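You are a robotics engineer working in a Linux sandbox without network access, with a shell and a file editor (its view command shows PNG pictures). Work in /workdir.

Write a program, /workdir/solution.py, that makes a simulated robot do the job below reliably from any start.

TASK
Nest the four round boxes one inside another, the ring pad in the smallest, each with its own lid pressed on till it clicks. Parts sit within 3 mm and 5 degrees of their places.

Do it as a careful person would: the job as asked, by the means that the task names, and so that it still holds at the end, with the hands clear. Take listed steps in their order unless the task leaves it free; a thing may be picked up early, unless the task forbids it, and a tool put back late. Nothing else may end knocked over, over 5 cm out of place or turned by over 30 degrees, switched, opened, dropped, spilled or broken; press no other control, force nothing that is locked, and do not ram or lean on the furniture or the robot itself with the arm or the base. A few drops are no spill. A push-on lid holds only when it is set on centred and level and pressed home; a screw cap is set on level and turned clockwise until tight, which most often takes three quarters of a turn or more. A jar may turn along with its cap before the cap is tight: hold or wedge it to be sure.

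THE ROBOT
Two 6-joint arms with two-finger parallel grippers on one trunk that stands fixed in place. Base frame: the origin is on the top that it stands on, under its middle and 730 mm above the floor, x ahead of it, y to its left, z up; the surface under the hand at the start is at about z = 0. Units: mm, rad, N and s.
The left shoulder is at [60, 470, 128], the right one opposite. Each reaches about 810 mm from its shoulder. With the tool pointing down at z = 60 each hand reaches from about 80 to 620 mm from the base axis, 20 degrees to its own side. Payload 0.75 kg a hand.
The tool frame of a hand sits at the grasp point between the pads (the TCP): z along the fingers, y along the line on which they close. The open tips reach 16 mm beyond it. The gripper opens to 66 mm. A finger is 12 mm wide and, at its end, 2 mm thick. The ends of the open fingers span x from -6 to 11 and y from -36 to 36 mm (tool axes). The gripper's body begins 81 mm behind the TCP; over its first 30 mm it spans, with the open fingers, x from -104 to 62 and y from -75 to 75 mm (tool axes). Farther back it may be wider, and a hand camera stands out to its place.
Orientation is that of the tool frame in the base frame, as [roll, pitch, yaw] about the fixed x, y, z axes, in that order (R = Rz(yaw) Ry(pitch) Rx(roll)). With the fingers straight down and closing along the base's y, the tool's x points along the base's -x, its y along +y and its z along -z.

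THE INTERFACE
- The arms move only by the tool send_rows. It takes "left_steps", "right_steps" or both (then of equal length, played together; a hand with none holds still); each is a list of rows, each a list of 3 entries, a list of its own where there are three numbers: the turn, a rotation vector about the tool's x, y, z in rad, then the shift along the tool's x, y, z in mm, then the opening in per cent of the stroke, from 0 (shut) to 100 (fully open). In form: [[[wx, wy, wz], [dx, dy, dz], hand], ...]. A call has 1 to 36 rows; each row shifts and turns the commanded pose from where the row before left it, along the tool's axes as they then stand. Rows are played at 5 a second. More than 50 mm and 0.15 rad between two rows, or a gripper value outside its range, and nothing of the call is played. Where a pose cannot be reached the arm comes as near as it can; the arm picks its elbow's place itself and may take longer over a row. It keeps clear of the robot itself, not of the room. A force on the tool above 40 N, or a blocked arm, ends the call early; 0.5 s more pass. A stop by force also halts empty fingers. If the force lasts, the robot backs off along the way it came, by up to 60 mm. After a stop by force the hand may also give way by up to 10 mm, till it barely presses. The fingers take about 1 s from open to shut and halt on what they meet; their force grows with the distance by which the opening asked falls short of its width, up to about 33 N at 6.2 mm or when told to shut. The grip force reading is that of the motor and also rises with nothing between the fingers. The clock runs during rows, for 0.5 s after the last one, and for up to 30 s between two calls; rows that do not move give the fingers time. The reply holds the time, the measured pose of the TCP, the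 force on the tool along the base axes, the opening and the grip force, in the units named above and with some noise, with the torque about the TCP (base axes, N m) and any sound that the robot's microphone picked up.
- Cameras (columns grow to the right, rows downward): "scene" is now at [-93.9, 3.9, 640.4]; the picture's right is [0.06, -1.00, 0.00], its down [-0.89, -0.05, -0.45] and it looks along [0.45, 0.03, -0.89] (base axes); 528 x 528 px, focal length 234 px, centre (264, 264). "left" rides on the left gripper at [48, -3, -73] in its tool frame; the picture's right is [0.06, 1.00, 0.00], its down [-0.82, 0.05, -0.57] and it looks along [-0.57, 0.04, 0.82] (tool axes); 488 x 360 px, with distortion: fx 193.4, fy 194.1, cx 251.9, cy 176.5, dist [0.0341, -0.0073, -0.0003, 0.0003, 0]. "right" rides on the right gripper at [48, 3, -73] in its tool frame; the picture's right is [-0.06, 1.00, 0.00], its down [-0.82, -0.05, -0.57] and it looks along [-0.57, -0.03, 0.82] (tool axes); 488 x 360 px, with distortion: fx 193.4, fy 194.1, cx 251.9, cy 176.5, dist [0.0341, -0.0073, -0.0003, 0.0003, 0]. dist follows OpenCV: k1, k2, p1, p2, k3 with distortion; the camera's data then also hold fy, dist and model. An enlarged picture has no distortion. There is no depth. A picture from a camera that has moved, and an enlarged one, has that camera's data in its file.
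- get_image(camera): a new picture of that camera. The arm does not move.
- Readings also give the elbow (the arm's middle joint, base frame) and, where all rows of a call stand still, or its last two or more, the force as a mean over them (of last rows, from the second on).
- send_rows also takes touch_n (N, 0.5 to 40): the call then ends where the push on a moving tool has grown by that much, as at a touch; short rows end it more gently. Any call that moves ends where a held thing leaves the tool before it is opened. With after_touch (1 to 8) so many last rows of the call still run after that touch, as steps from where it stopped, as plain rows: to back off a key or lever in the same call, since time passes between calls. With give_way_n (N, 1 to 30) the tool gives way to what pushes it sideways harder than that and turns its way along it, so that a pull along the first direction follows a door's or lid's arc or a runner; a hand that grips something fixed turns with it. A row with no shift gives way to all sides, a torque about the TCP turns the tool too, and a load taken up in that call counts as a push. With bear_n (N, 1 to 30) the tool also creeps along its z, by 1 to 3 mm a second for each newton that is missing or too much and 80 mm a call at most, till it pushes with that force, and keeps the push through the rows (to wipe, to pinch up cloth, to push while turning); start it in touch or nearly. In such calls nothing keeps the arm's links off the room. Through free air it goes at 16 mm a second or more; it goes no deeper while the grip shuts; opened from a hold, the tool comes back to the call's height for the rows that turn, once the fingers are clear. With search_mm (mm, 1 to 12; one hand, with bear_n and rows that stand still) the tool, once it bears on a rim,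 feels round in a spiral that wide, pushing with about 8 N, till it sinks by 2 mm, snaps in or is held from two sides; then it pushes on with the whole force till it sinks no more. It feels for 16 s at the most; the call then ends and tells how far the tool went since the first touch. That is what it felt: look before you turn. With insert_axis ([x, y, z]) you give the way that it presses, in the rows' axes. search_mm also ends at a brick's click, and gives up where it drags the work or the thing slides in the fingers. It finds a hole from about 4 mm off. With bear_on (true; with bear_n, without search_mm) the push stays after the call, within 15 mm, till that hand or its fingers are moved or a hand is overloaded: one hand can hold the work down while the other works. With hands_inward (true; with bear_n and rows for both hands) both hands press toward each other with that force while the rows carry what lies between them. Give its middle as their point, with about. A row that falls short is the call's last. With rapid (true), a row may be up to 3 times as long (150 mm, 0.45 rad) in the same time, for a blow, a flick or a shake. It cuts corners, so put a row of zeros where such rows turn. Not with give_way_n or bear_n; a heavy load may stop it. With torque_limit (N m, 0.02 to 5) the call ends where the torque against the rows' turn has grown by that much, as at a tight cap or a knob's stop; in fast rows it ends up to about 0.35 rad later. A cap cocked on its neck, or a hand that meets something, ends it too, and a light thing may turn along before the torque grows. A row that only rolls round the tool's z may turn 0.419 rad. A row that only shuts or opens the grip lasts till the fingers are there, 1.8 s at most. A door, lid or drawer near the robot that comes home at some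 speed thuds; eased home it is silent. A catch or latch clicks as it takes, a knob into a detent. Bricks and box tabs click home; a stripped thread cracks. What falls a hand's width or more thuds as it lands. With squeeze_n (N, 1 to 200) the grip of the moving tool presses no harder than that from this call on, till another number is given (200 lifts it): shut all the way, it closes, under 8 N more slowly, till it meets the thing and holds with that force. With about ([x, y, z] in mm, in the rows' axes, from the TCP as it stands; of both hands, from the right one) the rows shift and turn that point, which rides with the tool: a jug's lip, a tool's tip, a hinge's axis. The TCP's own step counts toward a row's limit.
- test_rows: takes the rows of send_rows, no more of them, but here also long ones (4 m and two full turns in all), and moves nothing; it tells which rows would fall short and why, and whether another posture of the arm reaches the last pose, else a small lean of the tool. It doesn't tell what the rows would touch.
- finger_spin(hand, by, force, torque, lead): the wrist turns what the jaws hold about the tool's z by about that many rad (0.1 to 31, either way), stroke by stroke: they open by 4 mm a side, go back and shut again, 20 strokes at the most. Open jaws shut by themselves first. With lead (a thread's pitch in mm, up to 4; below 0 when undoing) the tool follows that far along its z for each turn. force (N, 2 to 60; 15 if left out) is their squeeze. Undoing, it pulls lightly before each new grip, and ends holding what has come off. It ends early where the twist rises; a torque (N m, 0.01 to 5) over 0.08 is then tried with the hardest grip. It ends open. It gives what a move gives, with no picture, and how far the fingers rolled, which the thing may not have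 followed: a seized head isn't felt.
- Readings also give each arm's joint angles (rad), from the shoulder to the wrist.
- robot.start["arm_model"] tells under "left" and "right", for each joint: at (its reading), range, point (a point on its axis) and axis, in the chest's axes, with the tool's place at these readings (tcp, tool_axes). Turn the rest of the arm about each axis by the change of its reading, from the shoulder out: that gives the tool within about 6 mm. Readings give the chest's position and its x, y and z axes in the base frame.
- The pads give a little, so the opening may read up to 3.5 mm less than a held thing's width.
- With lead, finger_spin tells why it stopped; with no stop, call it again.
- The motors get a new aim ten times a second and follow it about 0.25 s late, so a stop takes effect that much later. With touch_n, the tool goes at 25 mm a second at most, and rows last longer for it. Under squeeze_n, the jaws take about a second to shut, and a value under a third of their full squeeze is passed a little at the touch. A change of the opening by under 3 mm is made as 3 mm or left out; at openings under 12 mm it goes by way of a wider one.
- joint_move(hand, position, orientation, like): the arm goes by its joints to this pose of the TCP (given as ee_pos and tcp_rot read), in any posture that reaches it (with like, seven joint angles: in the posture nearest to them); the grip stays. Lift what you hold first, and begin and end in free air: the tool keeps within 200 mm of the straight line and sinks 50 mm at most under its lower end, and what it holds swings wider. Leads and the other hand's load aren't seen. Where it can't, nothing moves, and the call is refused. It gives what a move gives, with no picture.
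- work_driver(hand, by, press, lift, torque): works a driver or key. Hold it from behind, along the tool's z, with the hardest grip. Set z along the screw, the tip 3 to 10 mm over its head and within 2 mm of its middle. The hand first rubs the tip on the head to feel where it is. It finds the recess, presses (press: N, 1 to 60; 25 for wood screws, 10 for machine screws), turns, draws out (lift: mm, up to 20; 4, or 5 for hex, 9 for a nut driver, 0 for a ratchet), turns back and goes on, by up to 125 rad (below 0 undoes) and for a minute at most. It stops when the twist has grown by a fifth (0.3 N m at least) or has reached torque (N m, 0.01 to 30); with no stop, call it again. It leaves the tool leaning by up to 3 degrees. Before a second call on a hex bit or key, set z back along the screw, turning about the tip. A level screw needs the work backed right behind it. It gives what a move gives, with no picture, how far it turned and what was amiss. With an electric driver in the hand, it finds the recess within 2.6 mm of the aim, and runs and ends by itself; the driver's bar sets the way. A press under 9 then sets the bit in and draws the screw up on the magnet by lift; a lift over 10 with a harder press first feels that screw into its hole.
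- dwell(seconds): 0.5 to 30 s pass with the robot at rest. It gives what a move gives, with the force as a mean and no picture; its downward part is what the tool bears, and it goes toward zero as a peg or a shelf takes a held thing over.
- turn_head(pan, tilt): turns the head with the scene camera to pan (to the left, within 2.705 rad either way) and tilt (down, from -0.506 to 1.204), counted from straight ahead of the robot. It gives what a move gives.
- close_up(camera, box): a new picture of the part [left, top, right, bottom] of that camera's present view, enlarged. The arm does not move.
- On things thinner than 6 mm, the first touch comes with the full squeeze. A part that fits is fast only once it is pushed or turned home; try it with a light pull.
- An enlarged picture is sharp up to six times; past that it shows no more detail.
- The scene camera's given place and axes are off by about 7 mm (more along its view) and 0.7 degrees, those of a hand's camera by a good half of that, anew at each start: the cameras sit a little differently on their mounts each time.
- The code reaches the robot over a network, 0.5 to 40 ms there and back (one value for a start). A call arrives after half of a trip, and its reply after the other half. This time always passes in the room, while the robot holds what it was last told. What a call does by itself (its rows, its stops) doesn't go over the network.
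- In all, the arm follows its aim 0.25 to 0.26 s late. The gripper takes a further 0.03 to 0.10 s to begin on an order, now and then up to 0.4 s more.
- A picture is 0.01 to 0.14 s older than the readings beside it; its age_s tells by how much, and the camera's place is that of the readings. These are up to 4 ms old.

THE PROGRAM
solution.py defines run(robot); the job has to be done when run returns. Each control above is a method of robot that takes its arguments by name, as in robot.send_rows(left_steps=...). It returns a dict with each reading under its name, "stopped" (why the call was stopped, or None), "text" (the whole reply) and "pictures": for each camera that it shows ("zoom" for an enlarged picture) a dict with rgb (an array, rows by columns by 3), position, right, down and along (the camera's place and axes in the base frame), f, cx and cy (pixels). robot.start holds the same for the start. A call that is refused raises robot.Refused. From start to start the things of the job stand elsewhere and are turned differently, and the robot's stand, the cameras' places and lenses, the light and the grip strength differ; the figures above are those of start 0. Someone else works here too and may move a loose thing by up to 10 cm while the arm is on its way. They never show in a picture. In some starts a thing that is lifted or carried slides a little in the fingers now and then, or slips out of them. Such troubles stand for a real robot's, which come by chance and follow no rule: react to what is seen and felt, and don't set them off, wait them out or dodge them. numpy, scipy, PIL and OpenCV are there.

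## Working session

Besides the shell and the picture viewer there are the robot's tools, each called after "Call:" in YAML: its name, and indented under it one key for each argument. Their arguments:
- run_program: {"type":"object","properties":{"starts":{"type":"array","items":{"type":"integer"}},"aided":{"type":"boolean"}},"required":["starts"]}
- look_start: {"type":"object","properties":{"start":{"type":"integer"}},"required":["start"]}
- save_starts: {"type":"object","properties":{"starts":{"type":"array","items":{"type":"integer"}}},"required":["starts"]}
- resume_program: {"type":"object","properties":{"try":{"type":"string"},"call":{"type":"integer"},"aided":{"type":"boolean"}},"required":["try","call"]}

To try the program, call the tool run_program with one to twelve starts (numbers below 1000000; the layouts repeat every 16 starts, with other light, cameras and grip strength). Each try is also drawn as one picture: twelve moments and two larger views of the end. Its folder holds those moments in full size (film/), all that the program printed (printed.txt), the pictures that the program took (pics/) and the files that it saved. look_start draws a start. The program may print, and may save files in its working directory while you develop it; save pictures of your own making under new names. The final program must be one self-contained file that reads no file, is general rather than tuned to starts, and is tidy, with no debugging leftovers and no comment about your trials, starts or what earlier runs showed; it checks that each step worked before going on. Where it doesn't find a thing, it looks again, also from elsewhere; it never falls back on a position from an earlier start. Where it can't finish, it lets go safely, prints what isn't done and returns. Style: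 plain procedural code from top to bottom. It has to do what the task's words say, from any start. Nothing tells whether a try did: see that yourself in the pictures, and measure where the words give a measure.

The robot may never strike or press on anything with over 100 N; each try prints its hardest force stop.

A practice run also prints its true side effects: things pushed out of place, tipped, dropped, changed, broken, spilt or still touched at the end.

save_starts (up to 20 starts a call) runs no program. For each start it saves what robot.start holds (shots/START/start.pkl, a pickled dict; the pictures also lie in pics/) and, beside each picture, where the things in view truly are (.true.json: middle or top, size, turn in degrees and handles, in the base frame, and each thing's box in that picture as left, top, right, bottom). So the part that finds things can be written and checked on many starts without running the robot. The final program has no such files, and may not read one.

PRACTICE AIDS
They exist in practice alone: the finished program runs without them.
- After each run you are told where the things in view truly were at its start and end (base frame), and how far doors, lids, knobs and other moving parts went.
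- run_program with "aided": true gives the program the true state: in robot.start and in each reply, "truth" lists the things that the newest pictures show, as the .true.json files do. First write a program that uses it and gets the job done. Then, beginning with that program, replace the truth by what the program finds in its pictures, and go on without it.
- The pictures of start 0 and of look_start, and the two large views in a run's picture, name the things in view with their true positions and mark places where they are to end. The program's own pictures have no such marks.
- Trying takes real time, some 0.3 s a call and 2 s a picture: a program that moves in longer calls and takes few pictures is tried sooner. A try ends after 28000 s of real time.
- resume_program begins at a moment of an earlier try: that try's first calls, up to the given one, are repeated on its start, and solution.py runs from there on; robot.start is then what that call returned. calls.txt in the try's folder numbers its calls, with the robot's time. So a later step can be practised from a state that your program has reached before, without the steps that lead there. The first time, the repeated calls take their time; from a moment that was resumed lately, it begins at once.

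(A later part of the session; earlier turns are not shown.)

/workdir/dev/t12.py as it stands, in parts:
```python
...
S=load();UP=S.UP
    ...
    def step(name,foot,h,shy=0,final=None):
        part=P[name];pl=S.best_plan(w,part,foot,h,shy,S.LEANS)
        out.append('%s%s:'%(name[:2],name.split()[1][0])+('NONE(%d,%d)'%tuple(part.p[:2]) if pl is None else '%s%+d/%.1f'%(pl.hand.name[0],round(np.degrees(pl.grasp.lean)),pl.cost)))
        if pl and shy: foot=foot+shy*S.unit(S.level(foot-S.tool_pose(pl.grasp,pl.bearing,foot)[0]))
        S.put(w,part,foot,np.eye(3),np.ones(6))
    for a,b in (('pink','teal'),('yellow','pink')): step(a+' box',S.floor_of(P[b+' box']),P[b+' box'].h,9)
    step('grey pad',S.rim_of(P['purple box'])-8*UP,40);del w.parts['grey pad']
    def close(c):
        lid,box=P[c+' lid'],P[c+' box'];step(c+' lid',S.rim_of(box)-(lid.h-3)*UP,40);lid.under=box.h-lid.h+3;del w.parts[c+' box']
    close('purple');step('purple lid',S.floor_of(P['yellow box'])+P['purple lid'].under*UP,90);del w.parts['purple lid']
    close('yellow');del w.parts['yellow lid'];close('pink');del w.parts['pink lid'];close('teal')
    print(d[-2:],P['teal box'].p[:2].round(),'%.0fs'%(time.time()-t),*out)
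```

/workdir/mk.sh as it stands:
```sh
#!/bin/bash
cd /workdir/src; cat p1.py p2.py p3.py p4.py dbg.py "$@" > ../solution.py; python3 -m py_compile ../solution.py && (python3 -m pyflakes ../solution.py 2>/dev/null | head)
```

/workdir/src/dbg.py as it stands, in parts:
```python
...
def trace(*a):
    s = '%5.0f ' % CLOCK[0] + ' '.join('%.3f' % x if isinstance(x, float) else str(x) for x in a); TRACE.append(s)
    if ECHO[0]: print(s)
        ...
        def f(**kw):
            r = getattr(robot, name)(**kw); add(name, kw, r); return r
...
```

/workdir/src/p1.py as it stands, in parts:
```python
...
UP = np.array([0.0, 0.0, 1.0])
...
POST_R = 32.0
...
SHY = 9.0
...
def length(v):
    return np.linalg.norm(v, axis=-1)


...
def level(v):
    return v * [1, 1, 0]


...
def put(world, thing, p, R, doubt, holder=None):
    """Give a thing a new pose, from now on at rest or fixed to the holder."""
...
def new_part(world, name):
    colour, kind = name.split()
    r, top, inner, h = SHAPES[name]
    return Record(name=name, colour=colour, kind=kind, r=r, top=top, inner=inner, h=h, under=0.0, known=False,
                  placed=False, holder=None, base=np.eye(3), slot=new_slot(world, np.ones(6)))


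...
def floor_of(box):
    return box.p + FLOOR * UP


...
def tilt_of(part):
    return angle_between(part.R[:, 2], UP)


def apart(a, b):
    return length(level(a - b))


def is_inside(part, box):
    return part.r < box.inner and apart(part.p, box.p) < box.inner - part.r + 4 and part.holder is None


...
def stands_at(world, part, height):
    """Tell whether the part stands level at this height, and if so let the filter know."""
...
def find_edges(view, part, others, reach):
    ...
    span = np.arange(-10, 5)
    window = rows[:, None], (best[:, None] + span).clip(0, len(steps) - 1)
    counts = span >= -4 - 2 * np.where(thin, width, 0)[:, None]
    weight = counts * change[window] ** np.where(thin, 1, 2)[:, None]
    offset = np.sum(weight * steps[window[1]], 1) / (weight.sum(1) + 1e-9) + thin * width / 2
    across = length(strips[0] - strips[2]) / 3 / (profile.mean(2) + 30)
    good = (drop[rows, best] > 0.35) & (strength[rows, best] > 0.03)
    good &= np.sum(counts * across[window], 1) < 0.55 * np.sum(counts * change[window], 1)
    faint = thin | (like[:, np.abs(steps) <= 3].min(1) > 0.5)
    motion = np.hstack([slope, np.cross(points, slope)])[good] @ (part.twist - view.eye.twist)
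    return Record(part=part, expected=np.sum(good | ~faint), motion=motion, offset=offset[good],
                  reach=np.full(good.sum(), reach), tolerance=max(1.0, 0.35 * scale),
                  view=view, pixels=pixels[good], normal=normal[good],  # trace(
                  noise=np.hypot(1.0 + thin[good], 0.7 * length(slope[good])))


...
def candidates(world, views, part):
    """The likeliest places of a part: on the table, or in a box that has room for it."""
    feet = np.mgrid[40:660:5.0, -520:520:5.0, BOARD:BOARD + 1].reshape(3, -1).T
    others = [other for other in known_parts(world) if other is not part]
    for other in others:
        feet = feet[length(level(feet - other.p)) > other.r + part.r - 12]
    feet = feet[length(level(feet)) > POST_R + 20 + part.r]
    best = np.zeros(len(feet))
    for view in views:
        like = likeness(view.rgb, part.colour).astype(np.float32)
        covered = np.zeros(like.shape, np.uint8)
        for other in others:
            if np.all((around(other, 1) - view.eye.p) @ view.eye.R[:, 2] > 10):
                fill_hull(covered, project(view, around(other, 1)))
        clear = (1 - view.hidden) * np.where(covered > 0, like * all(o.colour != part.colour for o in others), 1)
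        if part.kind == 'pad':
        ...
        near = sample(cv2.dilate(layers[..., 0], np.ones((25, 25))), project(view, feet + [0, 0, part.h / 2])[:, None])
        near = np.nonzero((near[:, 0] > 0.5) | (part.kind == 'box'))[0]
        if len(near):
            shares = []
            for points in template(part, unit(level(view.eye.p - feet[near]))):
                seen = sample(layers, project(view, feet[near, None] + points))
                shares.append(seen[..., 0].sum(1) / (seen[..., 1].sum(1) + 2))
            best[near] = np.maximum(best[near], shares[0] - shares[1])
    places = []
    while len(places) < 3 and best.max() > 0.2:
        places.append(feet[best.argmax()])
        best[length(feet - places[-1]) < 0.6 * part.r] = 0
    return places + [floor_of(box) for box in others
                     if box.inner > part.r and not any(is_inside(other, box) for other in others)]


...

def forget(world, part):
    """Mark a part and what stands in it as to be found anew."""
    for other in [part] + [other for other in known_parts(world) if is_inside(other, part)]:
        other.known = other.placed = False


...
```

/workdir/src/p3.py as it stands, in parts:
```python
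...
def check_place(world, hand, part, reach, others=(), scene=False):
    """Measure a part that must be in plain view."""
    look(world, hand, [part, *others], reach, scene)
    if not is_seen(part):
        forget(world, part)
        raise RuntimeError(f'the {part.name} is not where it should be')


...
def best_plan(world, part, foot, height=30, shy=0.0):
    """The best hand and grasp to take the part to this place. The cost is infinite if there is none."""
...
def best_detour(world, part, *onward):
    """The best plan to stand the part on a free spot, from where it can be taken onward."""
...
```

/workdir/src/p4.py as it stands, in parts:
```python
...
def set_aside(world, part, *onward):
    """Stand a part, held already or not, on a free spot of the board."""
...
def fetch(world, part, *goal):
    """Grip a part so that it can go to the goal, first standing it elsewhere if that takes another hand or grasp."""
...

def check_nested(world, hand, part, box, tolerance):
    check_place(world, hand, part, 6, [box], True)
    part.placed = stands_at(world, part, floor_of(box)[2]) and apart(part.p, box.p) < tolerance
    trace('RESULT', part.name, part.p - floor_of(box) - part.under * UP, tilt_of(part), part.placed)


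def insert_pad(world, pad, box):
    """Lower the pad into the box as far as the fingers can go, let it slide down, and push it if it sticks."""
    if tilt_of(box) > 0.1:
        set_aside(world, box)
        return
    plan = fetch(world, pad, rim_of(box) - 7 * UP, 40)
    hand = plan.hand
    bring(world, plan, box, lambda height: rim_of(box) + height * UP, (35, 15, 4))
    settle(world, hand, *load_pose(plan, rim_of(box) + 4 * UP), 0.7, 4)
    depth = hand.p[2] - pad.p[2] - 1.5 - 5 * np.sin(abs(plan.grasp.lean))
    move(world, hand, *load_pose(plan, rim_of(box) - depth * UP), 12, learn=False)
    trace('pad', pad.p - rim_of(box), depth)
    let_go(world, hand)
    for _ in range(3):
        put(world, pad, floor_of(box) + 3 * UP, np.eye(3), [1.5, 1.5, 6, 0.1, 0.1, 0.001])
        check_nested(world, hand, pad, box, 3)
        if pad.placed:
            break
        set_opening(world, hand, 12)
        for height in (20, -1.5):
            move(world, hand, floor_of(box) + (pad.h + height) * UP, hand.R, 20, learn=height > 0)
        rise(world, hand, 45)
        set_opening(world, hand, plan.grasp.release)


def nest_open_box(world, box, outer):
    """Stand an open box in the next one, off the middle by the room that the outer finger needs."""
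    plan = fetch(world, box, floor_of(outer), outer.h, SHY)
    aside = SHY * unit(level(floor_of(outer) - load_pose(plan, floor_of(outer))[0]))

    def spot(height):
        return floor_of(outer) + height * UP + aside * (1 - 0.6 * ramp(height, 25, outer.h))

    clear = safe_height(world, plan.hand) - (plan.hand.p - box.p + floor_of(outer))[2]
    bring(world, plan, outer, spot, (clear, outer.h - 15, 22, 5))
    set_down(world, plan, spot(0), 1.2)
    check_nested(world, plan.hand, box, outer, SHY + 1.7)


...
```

```bash
cd /workdir && python3 - <<'E'
p='src/p4.py';s=open(p).read()
s=s.replace('''def check_nested(world, hand, part, box, tolerance):
    check_place(world, hand, part, 6, [box], True)
    part.placed = stands_at(world, part, floor_of(box)[2]) and apart(part.p, box.p) < tolerance
    trace('RESULT', part.name, part.p - floor_of(box) - part.under * UP, tilt_of(part), part.placed)
''','''def is_nested(world, part, box, tolerance):
    """Note and tell whether the part stands on the box's floor, near enough to its middle."""
    part.placed = is_inside(part, box) and stands_at(world, part, floor_of(box)[2]) and apart(part.p, box.p) < tolerance
    return part.placed


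def check_nested(world, hand, part, box, tolerance):
    check_place(world, hand, part, 6, [box], True)
    trace('RESULT', part.name, part.p - floor_of(box) - part.under * UP, tilt_of(part))
    return is_nested(world, part, box, tolerance)
''')
s=s.replace('''        set_aside(world, box)
        return
''','''        set_aside(world, box)
    if is_nested(world, pad, box, 3):
        return
''')
s=s.replace('''        check_nested(world, hand, pad, box, 3)
        if pad.placed:
''','''        if check_nested(world, hand, pad, box, 3):
''')
s=s.replace('''    plan = fetch(world, box, floor_of(outer), outer.h, SHY)
''','''    if is_nested(world, box, outer, SHY + 1.7):
        return
    plan = fetch(world, box, floor_of(outer), outer.h - 20, SHY)
''')
open(p,'w').write(s)
E
./mk.sh; rm -rf /tmp/worlds; cd dev; python3 - <<'E'
s=open('t12.py').read()
s=s.replace("""part=P[name];pl=S.best_plan(w,part,foot,h,shy,S.LEANS)
        out.append('%s%s:'%(name[:2],name.split()[1][0])+('NONE(%d,%d)'%tuple(part.p[:2]) if pl is None else '%s%+d/%.1f'%(pl.hand.name[0],round(np.degrees(pl.grasp.lean)),pl.cost)))""",
"""part=P[name];pl=S.best_plan(w,part,foot,h,shy);f=lambda pl:'%s%+d/%.1f'%(pl.hand.name[0],round(np.degrees(pl.grasp.lean)),pl.cost);o=''
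        if pl.cost==np.inf:
            try:
                d=S.best_detour(w,part,foot,h,shy);S.put(w,part,d.foot,np.eye(3),np.ones(6));o='[%s->%d,%d]'%(f(d),*d.foot[:2]);pl=S.best_plan(w,part,foot,h,shy)
            except RuntimeError: pl=None
        out.append('%s%s:'%(name[:2],name.split()[1][0])+o+('NONE(%d,%d)'%tuple(part.p[:2]) if pl is None else f(pl)))""")
a="""    for a,b in (('pink','teal'),('yellow','pink')): step(a+' box',S.floor_of(P[b+' box']),P[b+' box'].h,9)
"""
s=s.replace(a,'').replace("close('purple');","close('purple')\n"+a.replace(".h,9",".h-20,9")+"    ").replace("-8*UP","-7*UP").replace(".under*UP,90",".under*UP,59")
open('t12.py','w').write(s)
E
python3 t12.py
```

```text
16 [246.   4.] 0s grp:r+0/2.2 pul:l+15/2.4 pib:r+0/2.4 yeb:l+0/2.5 pul:r+5/0.5 yel:l+0/0.2 pil:r+5/0.2 tel:l+5/0.2
17 [292.  10.] 0s grp:l+5/1.8 pul:r+20/3.0 pib:r+0/2.6 yeb:l+0/2.6 pul:l+5/0.5 yel:l+5/0.2 pil:r+5/0.4 tel:l+5/0.3
18 [348. -39.] 19s grp:r+5/2.9 pul:r+0/1.3 pib:r+0/2.4 yeb:[l+5/4.4->220,0]r+0/2.6 pul:r+5/0.5 yel:l+20/1.3 pil:r+5/0.3 tel:l+20/1.3
19 [301.   4.] 0s grp:r+20/3.8 pul:l+25/4.0 pib:r+0/2.6 yeb:l+0/3.2 pul:r+5/0.6 yel:l+5/0.3 pil:r+5/0.4 tel:l+5/0.4
20 [285.  15.] 0s grp:l+5/1.8 pul:r+0/1.3 pib:r+0/2.6 yeb:l+0/2.5 pul:l+0/0.4 yel:l+0/0.1 pil:r+5/0.4 tel:l+5/0.2
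21 [289.   1.] 0s grp:r+5/1.9 pul:r+5/1.7 pib:r+0/2.5 yeb:l+0/2.6 pul:r+5/0.6 yel:l+5/0.3 pil:r+5/0.3 tel:l+5/0.4
22 [295.   9.] 0s grp:r+10/2.6 pul:r+5/1.4 pib:r+0/2.5 yeb:l+0/2.6 pul:r+5/0.7 yel:l+5/0.2 pil:r+5/0.4 tel:l+5/0.3
23 [339.  51.] 51s grp:NONE(86,-390) pul:l+15/2.8 pib:[r+0/3.8->220,-60]l+0/2.6 yeb:l+0/2.5 pul:l+0/0.4 yel:l+0/0.2 pil:r+20/1.3 tel:l+5/0.2
24 [343. -46.] 16s grp:r+5/2.6 pul:r+5/1.4 pib:r+0/2.3 yeb:[l+0/4.0->240,40]r+0/2.7 pul:r+5/0.5 yel:l+20/1.3 pil:r+5/0.2 tel:l+20/1.3
25 [343.  12.] 0s grp:r+5/2.1 pul:l+30/4.8 pib:r+0/2.8 yeb:l+0/2.8 pul:l+5/1.0 yel:l+5/0.4 pil:r+10/0.7 tel:l+5/0.5
26 [288.  -3.] 0s grp:l+0/1.7 pul:r+5/2.3 pib:r+0/2.5 yeb:l+0/2.5 pul:l+5/0.5 yel:l+5/0.2 pil:r+5/0.3 tel:l+5/0.4
27 [338. -43.] 9s grp:l+5/1.9 pul:r+5/2.0 pib:r+0/2.3 yeb:[l+0/4.7->220,20]r+0/2.5 pul:r+5/0.5 yel:l+15/1.0 pil:r+5/0.2 tel:l+20/1.3
28 [292.  12.] 0s grp:l+5/1.8 pul:l+20/2.6 pib:r+0/2.6 yeb:l+0/2.6 pul:l+5/0.5 yel:l+5/0.2 pil:r+5/0.4 tel:l+5/0.3
29 [354. -45.] 12s grp:l+5/1.8 pul:r+15/2.8 pib:r+0/2.4 yeb:[l+0/3.8->240,60]r+0/2.9 pul:r+5/0.5 yel:l+20/1.3 pil:r+5/0.3 tel:l+20/1.3
30 [289.   6.] 0s grp:r+5/1.9 pul:r+0/1.3 pib:r+0/2.5 yeb:l+0/2.7 pul:r+0/0.5 yel:l+5/0.2 pil:r+5/0.4 tel:l+5/0.3
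31 [345. -39.] 11s grp:r+20/3.8 pul:r+0/1.7 pib:r+0/2.4 yeb:[l+15/5.1->220,20]r+0/2.6 pul:r+5/0.5 yel:l+15/0.8 pil:r+5/0.3 tel:l+20/1.3
```

```bash
cd /workdir && python3 - <<'E'
p='src/p1.py';s=open(p).read()
s=s.replace("faint = thin | (like[:, np.abs(steps) <= 3].min(1) > 0.5)","faint = thin | (like[:, np.abs(steps) <= 3].min(1) > 0.5) & (part.kind != 'pad')")
s=s.replace('''    feet = feet[length(level(feet)) > POST_R + 20 + part.r]
''','''    for stand, radius in [(0 * UP, POST_R + 20)] + [(hand.shoulder, 80) for hand in world.hands]:
        feet = feet[apart(feet, stand) > radius + part.r]
''')
s=s.replace("feet = feet[length(level(feet - other.p)) > other.r + part.r - 12]","feet = feet[apart(feet, other.p) > other.r + part.r - 12]")
s=s.replace('''    places = []
    while len(places)''','''    for place in part.not_at:
        best[apart(feet, place) < 0.6 * part.r] *= 0.6
    places = []
    while len(places)''')
s=s.replace("placed=False, holder=None,","placed=False, not_at=[], holder=None,")
open(p,'w').write(s)
p='src/p3.py';s=open(p).read()
s=s.replace('''        forget(world, part)
        raise RuntimeError(f'the {part.name} is not where it should be')''','''        forget(world, part)
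        part.not_at = part.not_at[-1:] + [part.p]
        raise RuntimeError(f'the {part.name} is not where it should be')''')
open(p,'w').write(s)
E
./mk.sh; rm -rf /tmp/worlds; cd dev; python3 t11.py | sed -E 's/\[[^]]*\] //g' | cut -c1-200
```

```text
16 2.7s 29 teb 187/190 t0/0 pib 260/266 t0/0 yeb 168/179 t0/0 pub 238/262 t0/0 tel 146/170 t0/0 pil 159/175 t0/0 yel 167/180 t0/0 pul 140/226 t0/0 grp 251/278 t0/0
17 2.3s 19 teb 238/239 t0/0 pib 257/265 t0/0 yeb 189/198 t0/0 pub 509/524 t0/0 tel 153/172 t0/0 pil 162/177 t0/0 yel 165/181 t0/0 pul 134/146 t0/0 grp 124/142 t0/0
18 2.2s 19 teb 193/193 t0/0 pib 229/242 t8/8 yeb 194/199 t0/0 pub 262/264 t0/0 tel 155/171 t0/0 pil 164/178 t0/0 yel 166/181 t10/11 pul 145/182 t0/0 grp 124/160 t0/0
19 2.2s 19 teb 228/229 t0/0 pib 258/264 t0/0 yeb 156/173 t14/14 pub 252/264 t0/0 tel 153/170 t0/0 pil 164/177 t0/0 yel 170/184 t8/8 pul 96/98 t0/0 grp 138/141 t0/0
20 2.3s 19 teb 272/274 t0/0 pib 228/265 t0/0 yeb 176/191 t0/0 pub 512/524 t0/0 tel 151/170 t0/0 pil 160/175 t0/0 yel 168/182 t9/9 pul 137/173 t15/16 grp 186/205 t0/0
21 2.1s 19 teb 219/221 t0/0 pib 244/268 t0/0 yeb 203/206 t0/0 pub 251/264 t0/0 tel 154/172 t0/0 pil 159/176 t0/0 yel 167/180 t0/0 pul 148/185 t0/0 grp 253/280 t0/0
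22 2.1s 19 teb 199/199 t0/0 pib 258/266 t0/0 yeb 195/202 t0/0 pub 260/264 t0/0 tel 152/172 t0/0 pil 164/176 t0/0 yel 169/180 t0/1 pul 153/186 t0/0 grp 152/213 t0/0
23 2.3s 25 teb 194/194 t0/0 pib 251/267 t0/0 yeb 175/193 t0/0 pub 264/264 t0/0 tel 155/173 t0/0 pil 165/179 t8/8 yel 168/184 t11/11 pul 29/36 t0/0 grp 205/284 t0/0
24 2.1s 19 teb 187/189 t0/0 pib 234/266 t8/8 yeb 190/199 t0/0 pub 254/262 t0/0 tel 145/170 t0/0 pil 163/177 t8/8 yel 167/180 t0/0 pul 133/185 t0/0 grp 158/222 t0/0
25 2.1s 19 teb 210/215 t0/0 pib 241/267 t0/0 yeb 159/181 t0/0 pub 277/295 t0/0 tel 152/173 t0/0 pil 163/177 t0/0 yel 167/184 t8/8 pul 118/120 t0/0 grp 238/282 t0/0
26 2.2s 19 teb 370/375 t0/0 pib 251/267 t0/0 yeb 173/193 t0/0 pub 520/524 t0/0 tel 150/171 t0/0 pil 156/177 t0/0 yel 164/181 t0/0 pul 110/138 t0/0 grp 113/140 t0/0
27 2.1s 19 teb 204/215 t0/0 pib 237/268 t0/0 yeb 178/185 t0/0 pub 396/417 t0/0 tel 154/196 t0/0 pil 164/177 t0/0 yel 164/181 t11/12 pul 84/110 t0/0 grp 237/284 t0/0
28 2.2s 19 teb 177/178 t0/0 pib 252/264 t0/0 yeb 181/193 t0/0 pub 299/302 t0/0 tel 153/170 t0/0 pil 161/178 t7/7 yel 168/181 t10/10 pul 152/204 t20/21 grp 138/142 t0/0
29 2.1s 19 teb 186/199 t0/0 pib 249/267 t0/0 yeb 203/205 t0/0 pub 504/528 t0/0 tel 153/172 t0/0 pil 160/178 t7/7 yel 166/181 t0/0 pul 36/43 t0/0 grp 193/225 t0/0
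30 2.0s 19 teb 205/205 t0/0 pib 259/265 t8/8 yeb 173/184 t0/0 pub 255/263 t0/0 tel 153/171 t0/0 pil 160/176 t0/0 yel 168/180 t0/0 pul 142/183 t0/0 grp 169/187 t0/0
31 2.0s 19 teb 274/275 t0/0 pib 251/265 t10/9 yeb 170/178 t14/13 pub 262/264 t0/0 tel 156/169 t0/0 pil 165/177 t0/0 yel 164/180 t0/0 pul 94/114 t0/0 grp 110/144 t0/0
```

Call:
run_program:
  starts: [32,33,34,37]

```text
start 32: the program ran to its end; ended at 282 s after 133 calls; force stops 1, the hardest at 59 N; side effects: none; picture: runs/017_start32/film.png
truly, at the start (base frame, mm): pink round box middle [151.0, -274.0, 45.0], turned 16.0 degrees; yellow round box middle [401.0, 136.0, 34.0], turned -106.0 degrees; purple round box middle [118.0, -97.0, 22.0], turned 144.0 degrees; ring pad middle [100.0, -25.0, 20.0], turned -48.0 degrees; teal round lid middle [177.0, 292.0, 28.0], turned -169.0 degrees; pink round lid middle [354.0, -170.0, 26.0], turned 98.0 degrees; yellow round lid middle [348.0, 330.0, 25.0], turned 98.0 degrees; purple round lid middle [402.0, 10.0, 23.0], turned -98.0 degrees; teal round box middle [245.0, 5.0, 57.0], turned -90.0 degrees; round box board middle [245.0, 5.0, 5.0], turned 90.0 degrees
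truly, at the end (base frame, mm): pink round box middle [151.0, -274.0, 45.0], turned 16.0 degrees; yellow round box middle [401.0, 136.0, 34.0], turned -106.0 degrees; purple round box middle [118.0, -97.0, 22.0], turned 144.0 degrees; ring pad middle [100.0, -25.0, 20.0], turned -48.0 degrees; teal round lid middle [153.0, 283.0, 28.0], turned 180.0 degrees; pink round lid middle [354.0, -170.0, 26.0], turned 98.0 degrees; yellow round lid middle [348.0, 330.0, 25.0], turned 98.0 degrees; purple round lid middle [402.0, 10.0, 23.0], turned -98.0 degrees; teal round box middle [245.0, 5.0, 57.0], turned -90.0 degrees; round box board middle [245.0, 5.0, 5.0], turned 90.0 degrees
Trying again: the fingers missed the grey pad
Trying again: the grey pad is not where it should be
Trying again: the grey pad is not where it should be
Trying again: the grey pad is not where it should be
Trying again: the grey pad is not where it should be
Trying again: the grey pad is not where it should be
Trying again: the purple lid is not where it should be
Trying again: the purple lid is not where it should be
Trying again: the left arm was stopped: stopped in row 5 (left hand): the force on the tool passed its limit at 59 N (the readings are from after the stop); the commanded pose is now the measured one
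Trying again: the fingers missed the purple lid
Trying again: the purple lid is not where it should be
Trying again: the purple lid is not where it should be
Trying again: the purple lid is not where it should be
Not done: the lid on the purple box
Not done: the pink box in the teal one
Not done: the yellow box in the pink one
Not done: the purple box in the middle of the yellow one
Not done: the lid on the yellow box
Not done: the yellow box in the middle of the pink one
Not done: the lid on the pink box
Not done: the pink box in the middle of the teal one
Not done: the lid on the teal box

start 33: the program ran to its end; ended at 498 s after 336 calls; force stops 0; side effects: none; picture: runs/017_start33/film.png
truly, at the start (base frame, mm): pink round box middle [147.0, -266.0, 45.0], turned -121.0 degrees; yellow round box middle [440.0, 147.0, 34.0], turned 15.0 degrees; purple round box middle [143.0, -8.0, 22.0], turned -97.0 degrees; ring pad middle [169.0, 77.0, 20.0], turned 113.0 degrees; teal round lid middle [223.0, 299.0, 28.0], turned 69.0 degrees; pink round lid middle [393.0, -229.0, 26.0], turned 81.0 degrees; yellow round lid middle [412.0, 284.0, 25.0], turned 29.0 degrees; purple round lid middle [446.0, -8.0, 23.0], turned 94.0 degrees; teal round box middle [295.0, 5.0, 57.0], turned -90.0 degrees; round box board middle [295.0, 5.0, 5.0], turned 90.0 degrees
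truly, at the end (base frame, mm): teal round lid middle [295.0, 6.0, 103.0], turned 52.0 degrees

start 34: the program ran to its end; ended at 596 s after 380 calls; force stops 0; side effects: none; picture: runs/017_start34/film.png
truly, at the start (base frame, mm): pink round box middle [249.0, -391.0, 43.0], turned 157.0 degrees; yellow round box middle [486.0, 102.0, 34.0], turned 10.0 degrees; purple round box middle [204.0, -128.0, 22.0], turned 159.0 degrees; ring pad middle [237.0, 45.0, 20.0], turned 89.0 degrees; teal round lid middle [289.0, 256.0, 28.0], turned -71.0 degrees; pink round lid middle [484.0, -298.0, 26.0], turned -35.0 degrees; yellow round lid middle [480.0, 264.0, 23.0], turned -47.0 degrees; purple round lid middle [306.0, -182.0, 23.0], turned -19.0 degrees; teal round box middle [345.0, -45.0, 57.0], turned -90.0 degrees; round box board middle [345.0, -45.0, 5.0], turned 90.0 degrees
truly, at the end (base frame, mm): teal round lid middle [345.0, -43.0, 103.0], turned -89.0 degrees; teal round box middle [345.0, -43.0, 57.0], turned -89.0 degrees

start 37: the program ran to its end; ended at 530 s after 319 calls; force stops 0; side effects: none; picture: runs/017_start37/film.png
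truly, at the start (base frame, mm): pink round box middle [170.0, -280.0, 45.0], turned -28.0 degrees; yellow round box middle [390.0, 170.0, 34.0], turned -90.0 degrees; purple round box middle [190.0, -120.0, 22.0], turned -90.0 degrees; ring pad middle [147.0, -23.0, 20.0], turned 41.0 degrees; teal round lid middle [219.0, 325.0, 28.0], turned 31.0 degrees; pink round lid middle [392.0, -256.0, 26.0], turned -48.0 degrees; yellow round lid middle [426.0, 288.0, 25.0], turned 28.0 degrees; purple round lid middle [405.0, -105.0, 23.0], turned -90.0 degrees; teal round box middle [295.0, 5.0, 57.0], turned -90.0 degrees; round box board middle [295.0, 5.0, 5.0], turned 90.0 degrees
truly, at the end (base frame, mm): pink round box middle [293.0, 13.0, 48.0], turned -53.0 degrees; yellow round box middle [289.0, 6.0, 40.0], turned -96.0 degrees; teal round lid middle [219.0, 325.0, 28.0], turned 31.0 degrees; pink round lid middle [392.0, -256.0, 26.0], turned -48.0 degrees; yellow round lid middle [426.0, 288.0, 25.0], turned 28.0 degrees; purple round lid middle [287.0, 7.0, 47.0], turned 162.0 degrees
Not done: the purple box in the middle of the yellow one
Not done: the lid on the yellow box
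Not done: the yellow box in the middle of the pink one
Not done: the lid on the pink box
Not done: the pink box in the middle of the teal one
Not done: the lid on the teal box
```

```bash
cd /workdir; ls; ls runs 2>/dev/null | tail -20; cat mk.sh tr.sh; wc -l src/*.py
```

```text
__pycache__
dev
m.png
mk.sh
mont.py
pics
runs
shots
solution.py
src
start0
tab.py
tr.sh
009_start22
009_start23
010_start24
010_start25
010_start26
010_start27
010_start28
010_start29
010_start30
010_start31
011_start5
012_start5
013_start5
014_start5
015_start5
016_start5
017_start32
017_start33
017_start34
017_start37
#!/bin/bash
cd /workdir/src; cat p1.py p2.py p3.py p4.py dbg.py "$@" > ../solution.py; python3 -m py_compile ../solution.py && (python3 -m pyflakes ../solution.py 2>/dev/null | head)
#!/bin/bash
grep -v "fit scene f[67]" /workdir/runs/$1*/trace.txt | cut -c1-${2:-200}
   39 src/dbg.py
  643 src/p1.py
  225 src/p2.py
  182 src/p3.py
  316 src/p4.py
   29 src/x1.py
   26 src/x2.py
   31 src/x3.py
 1491 total
```

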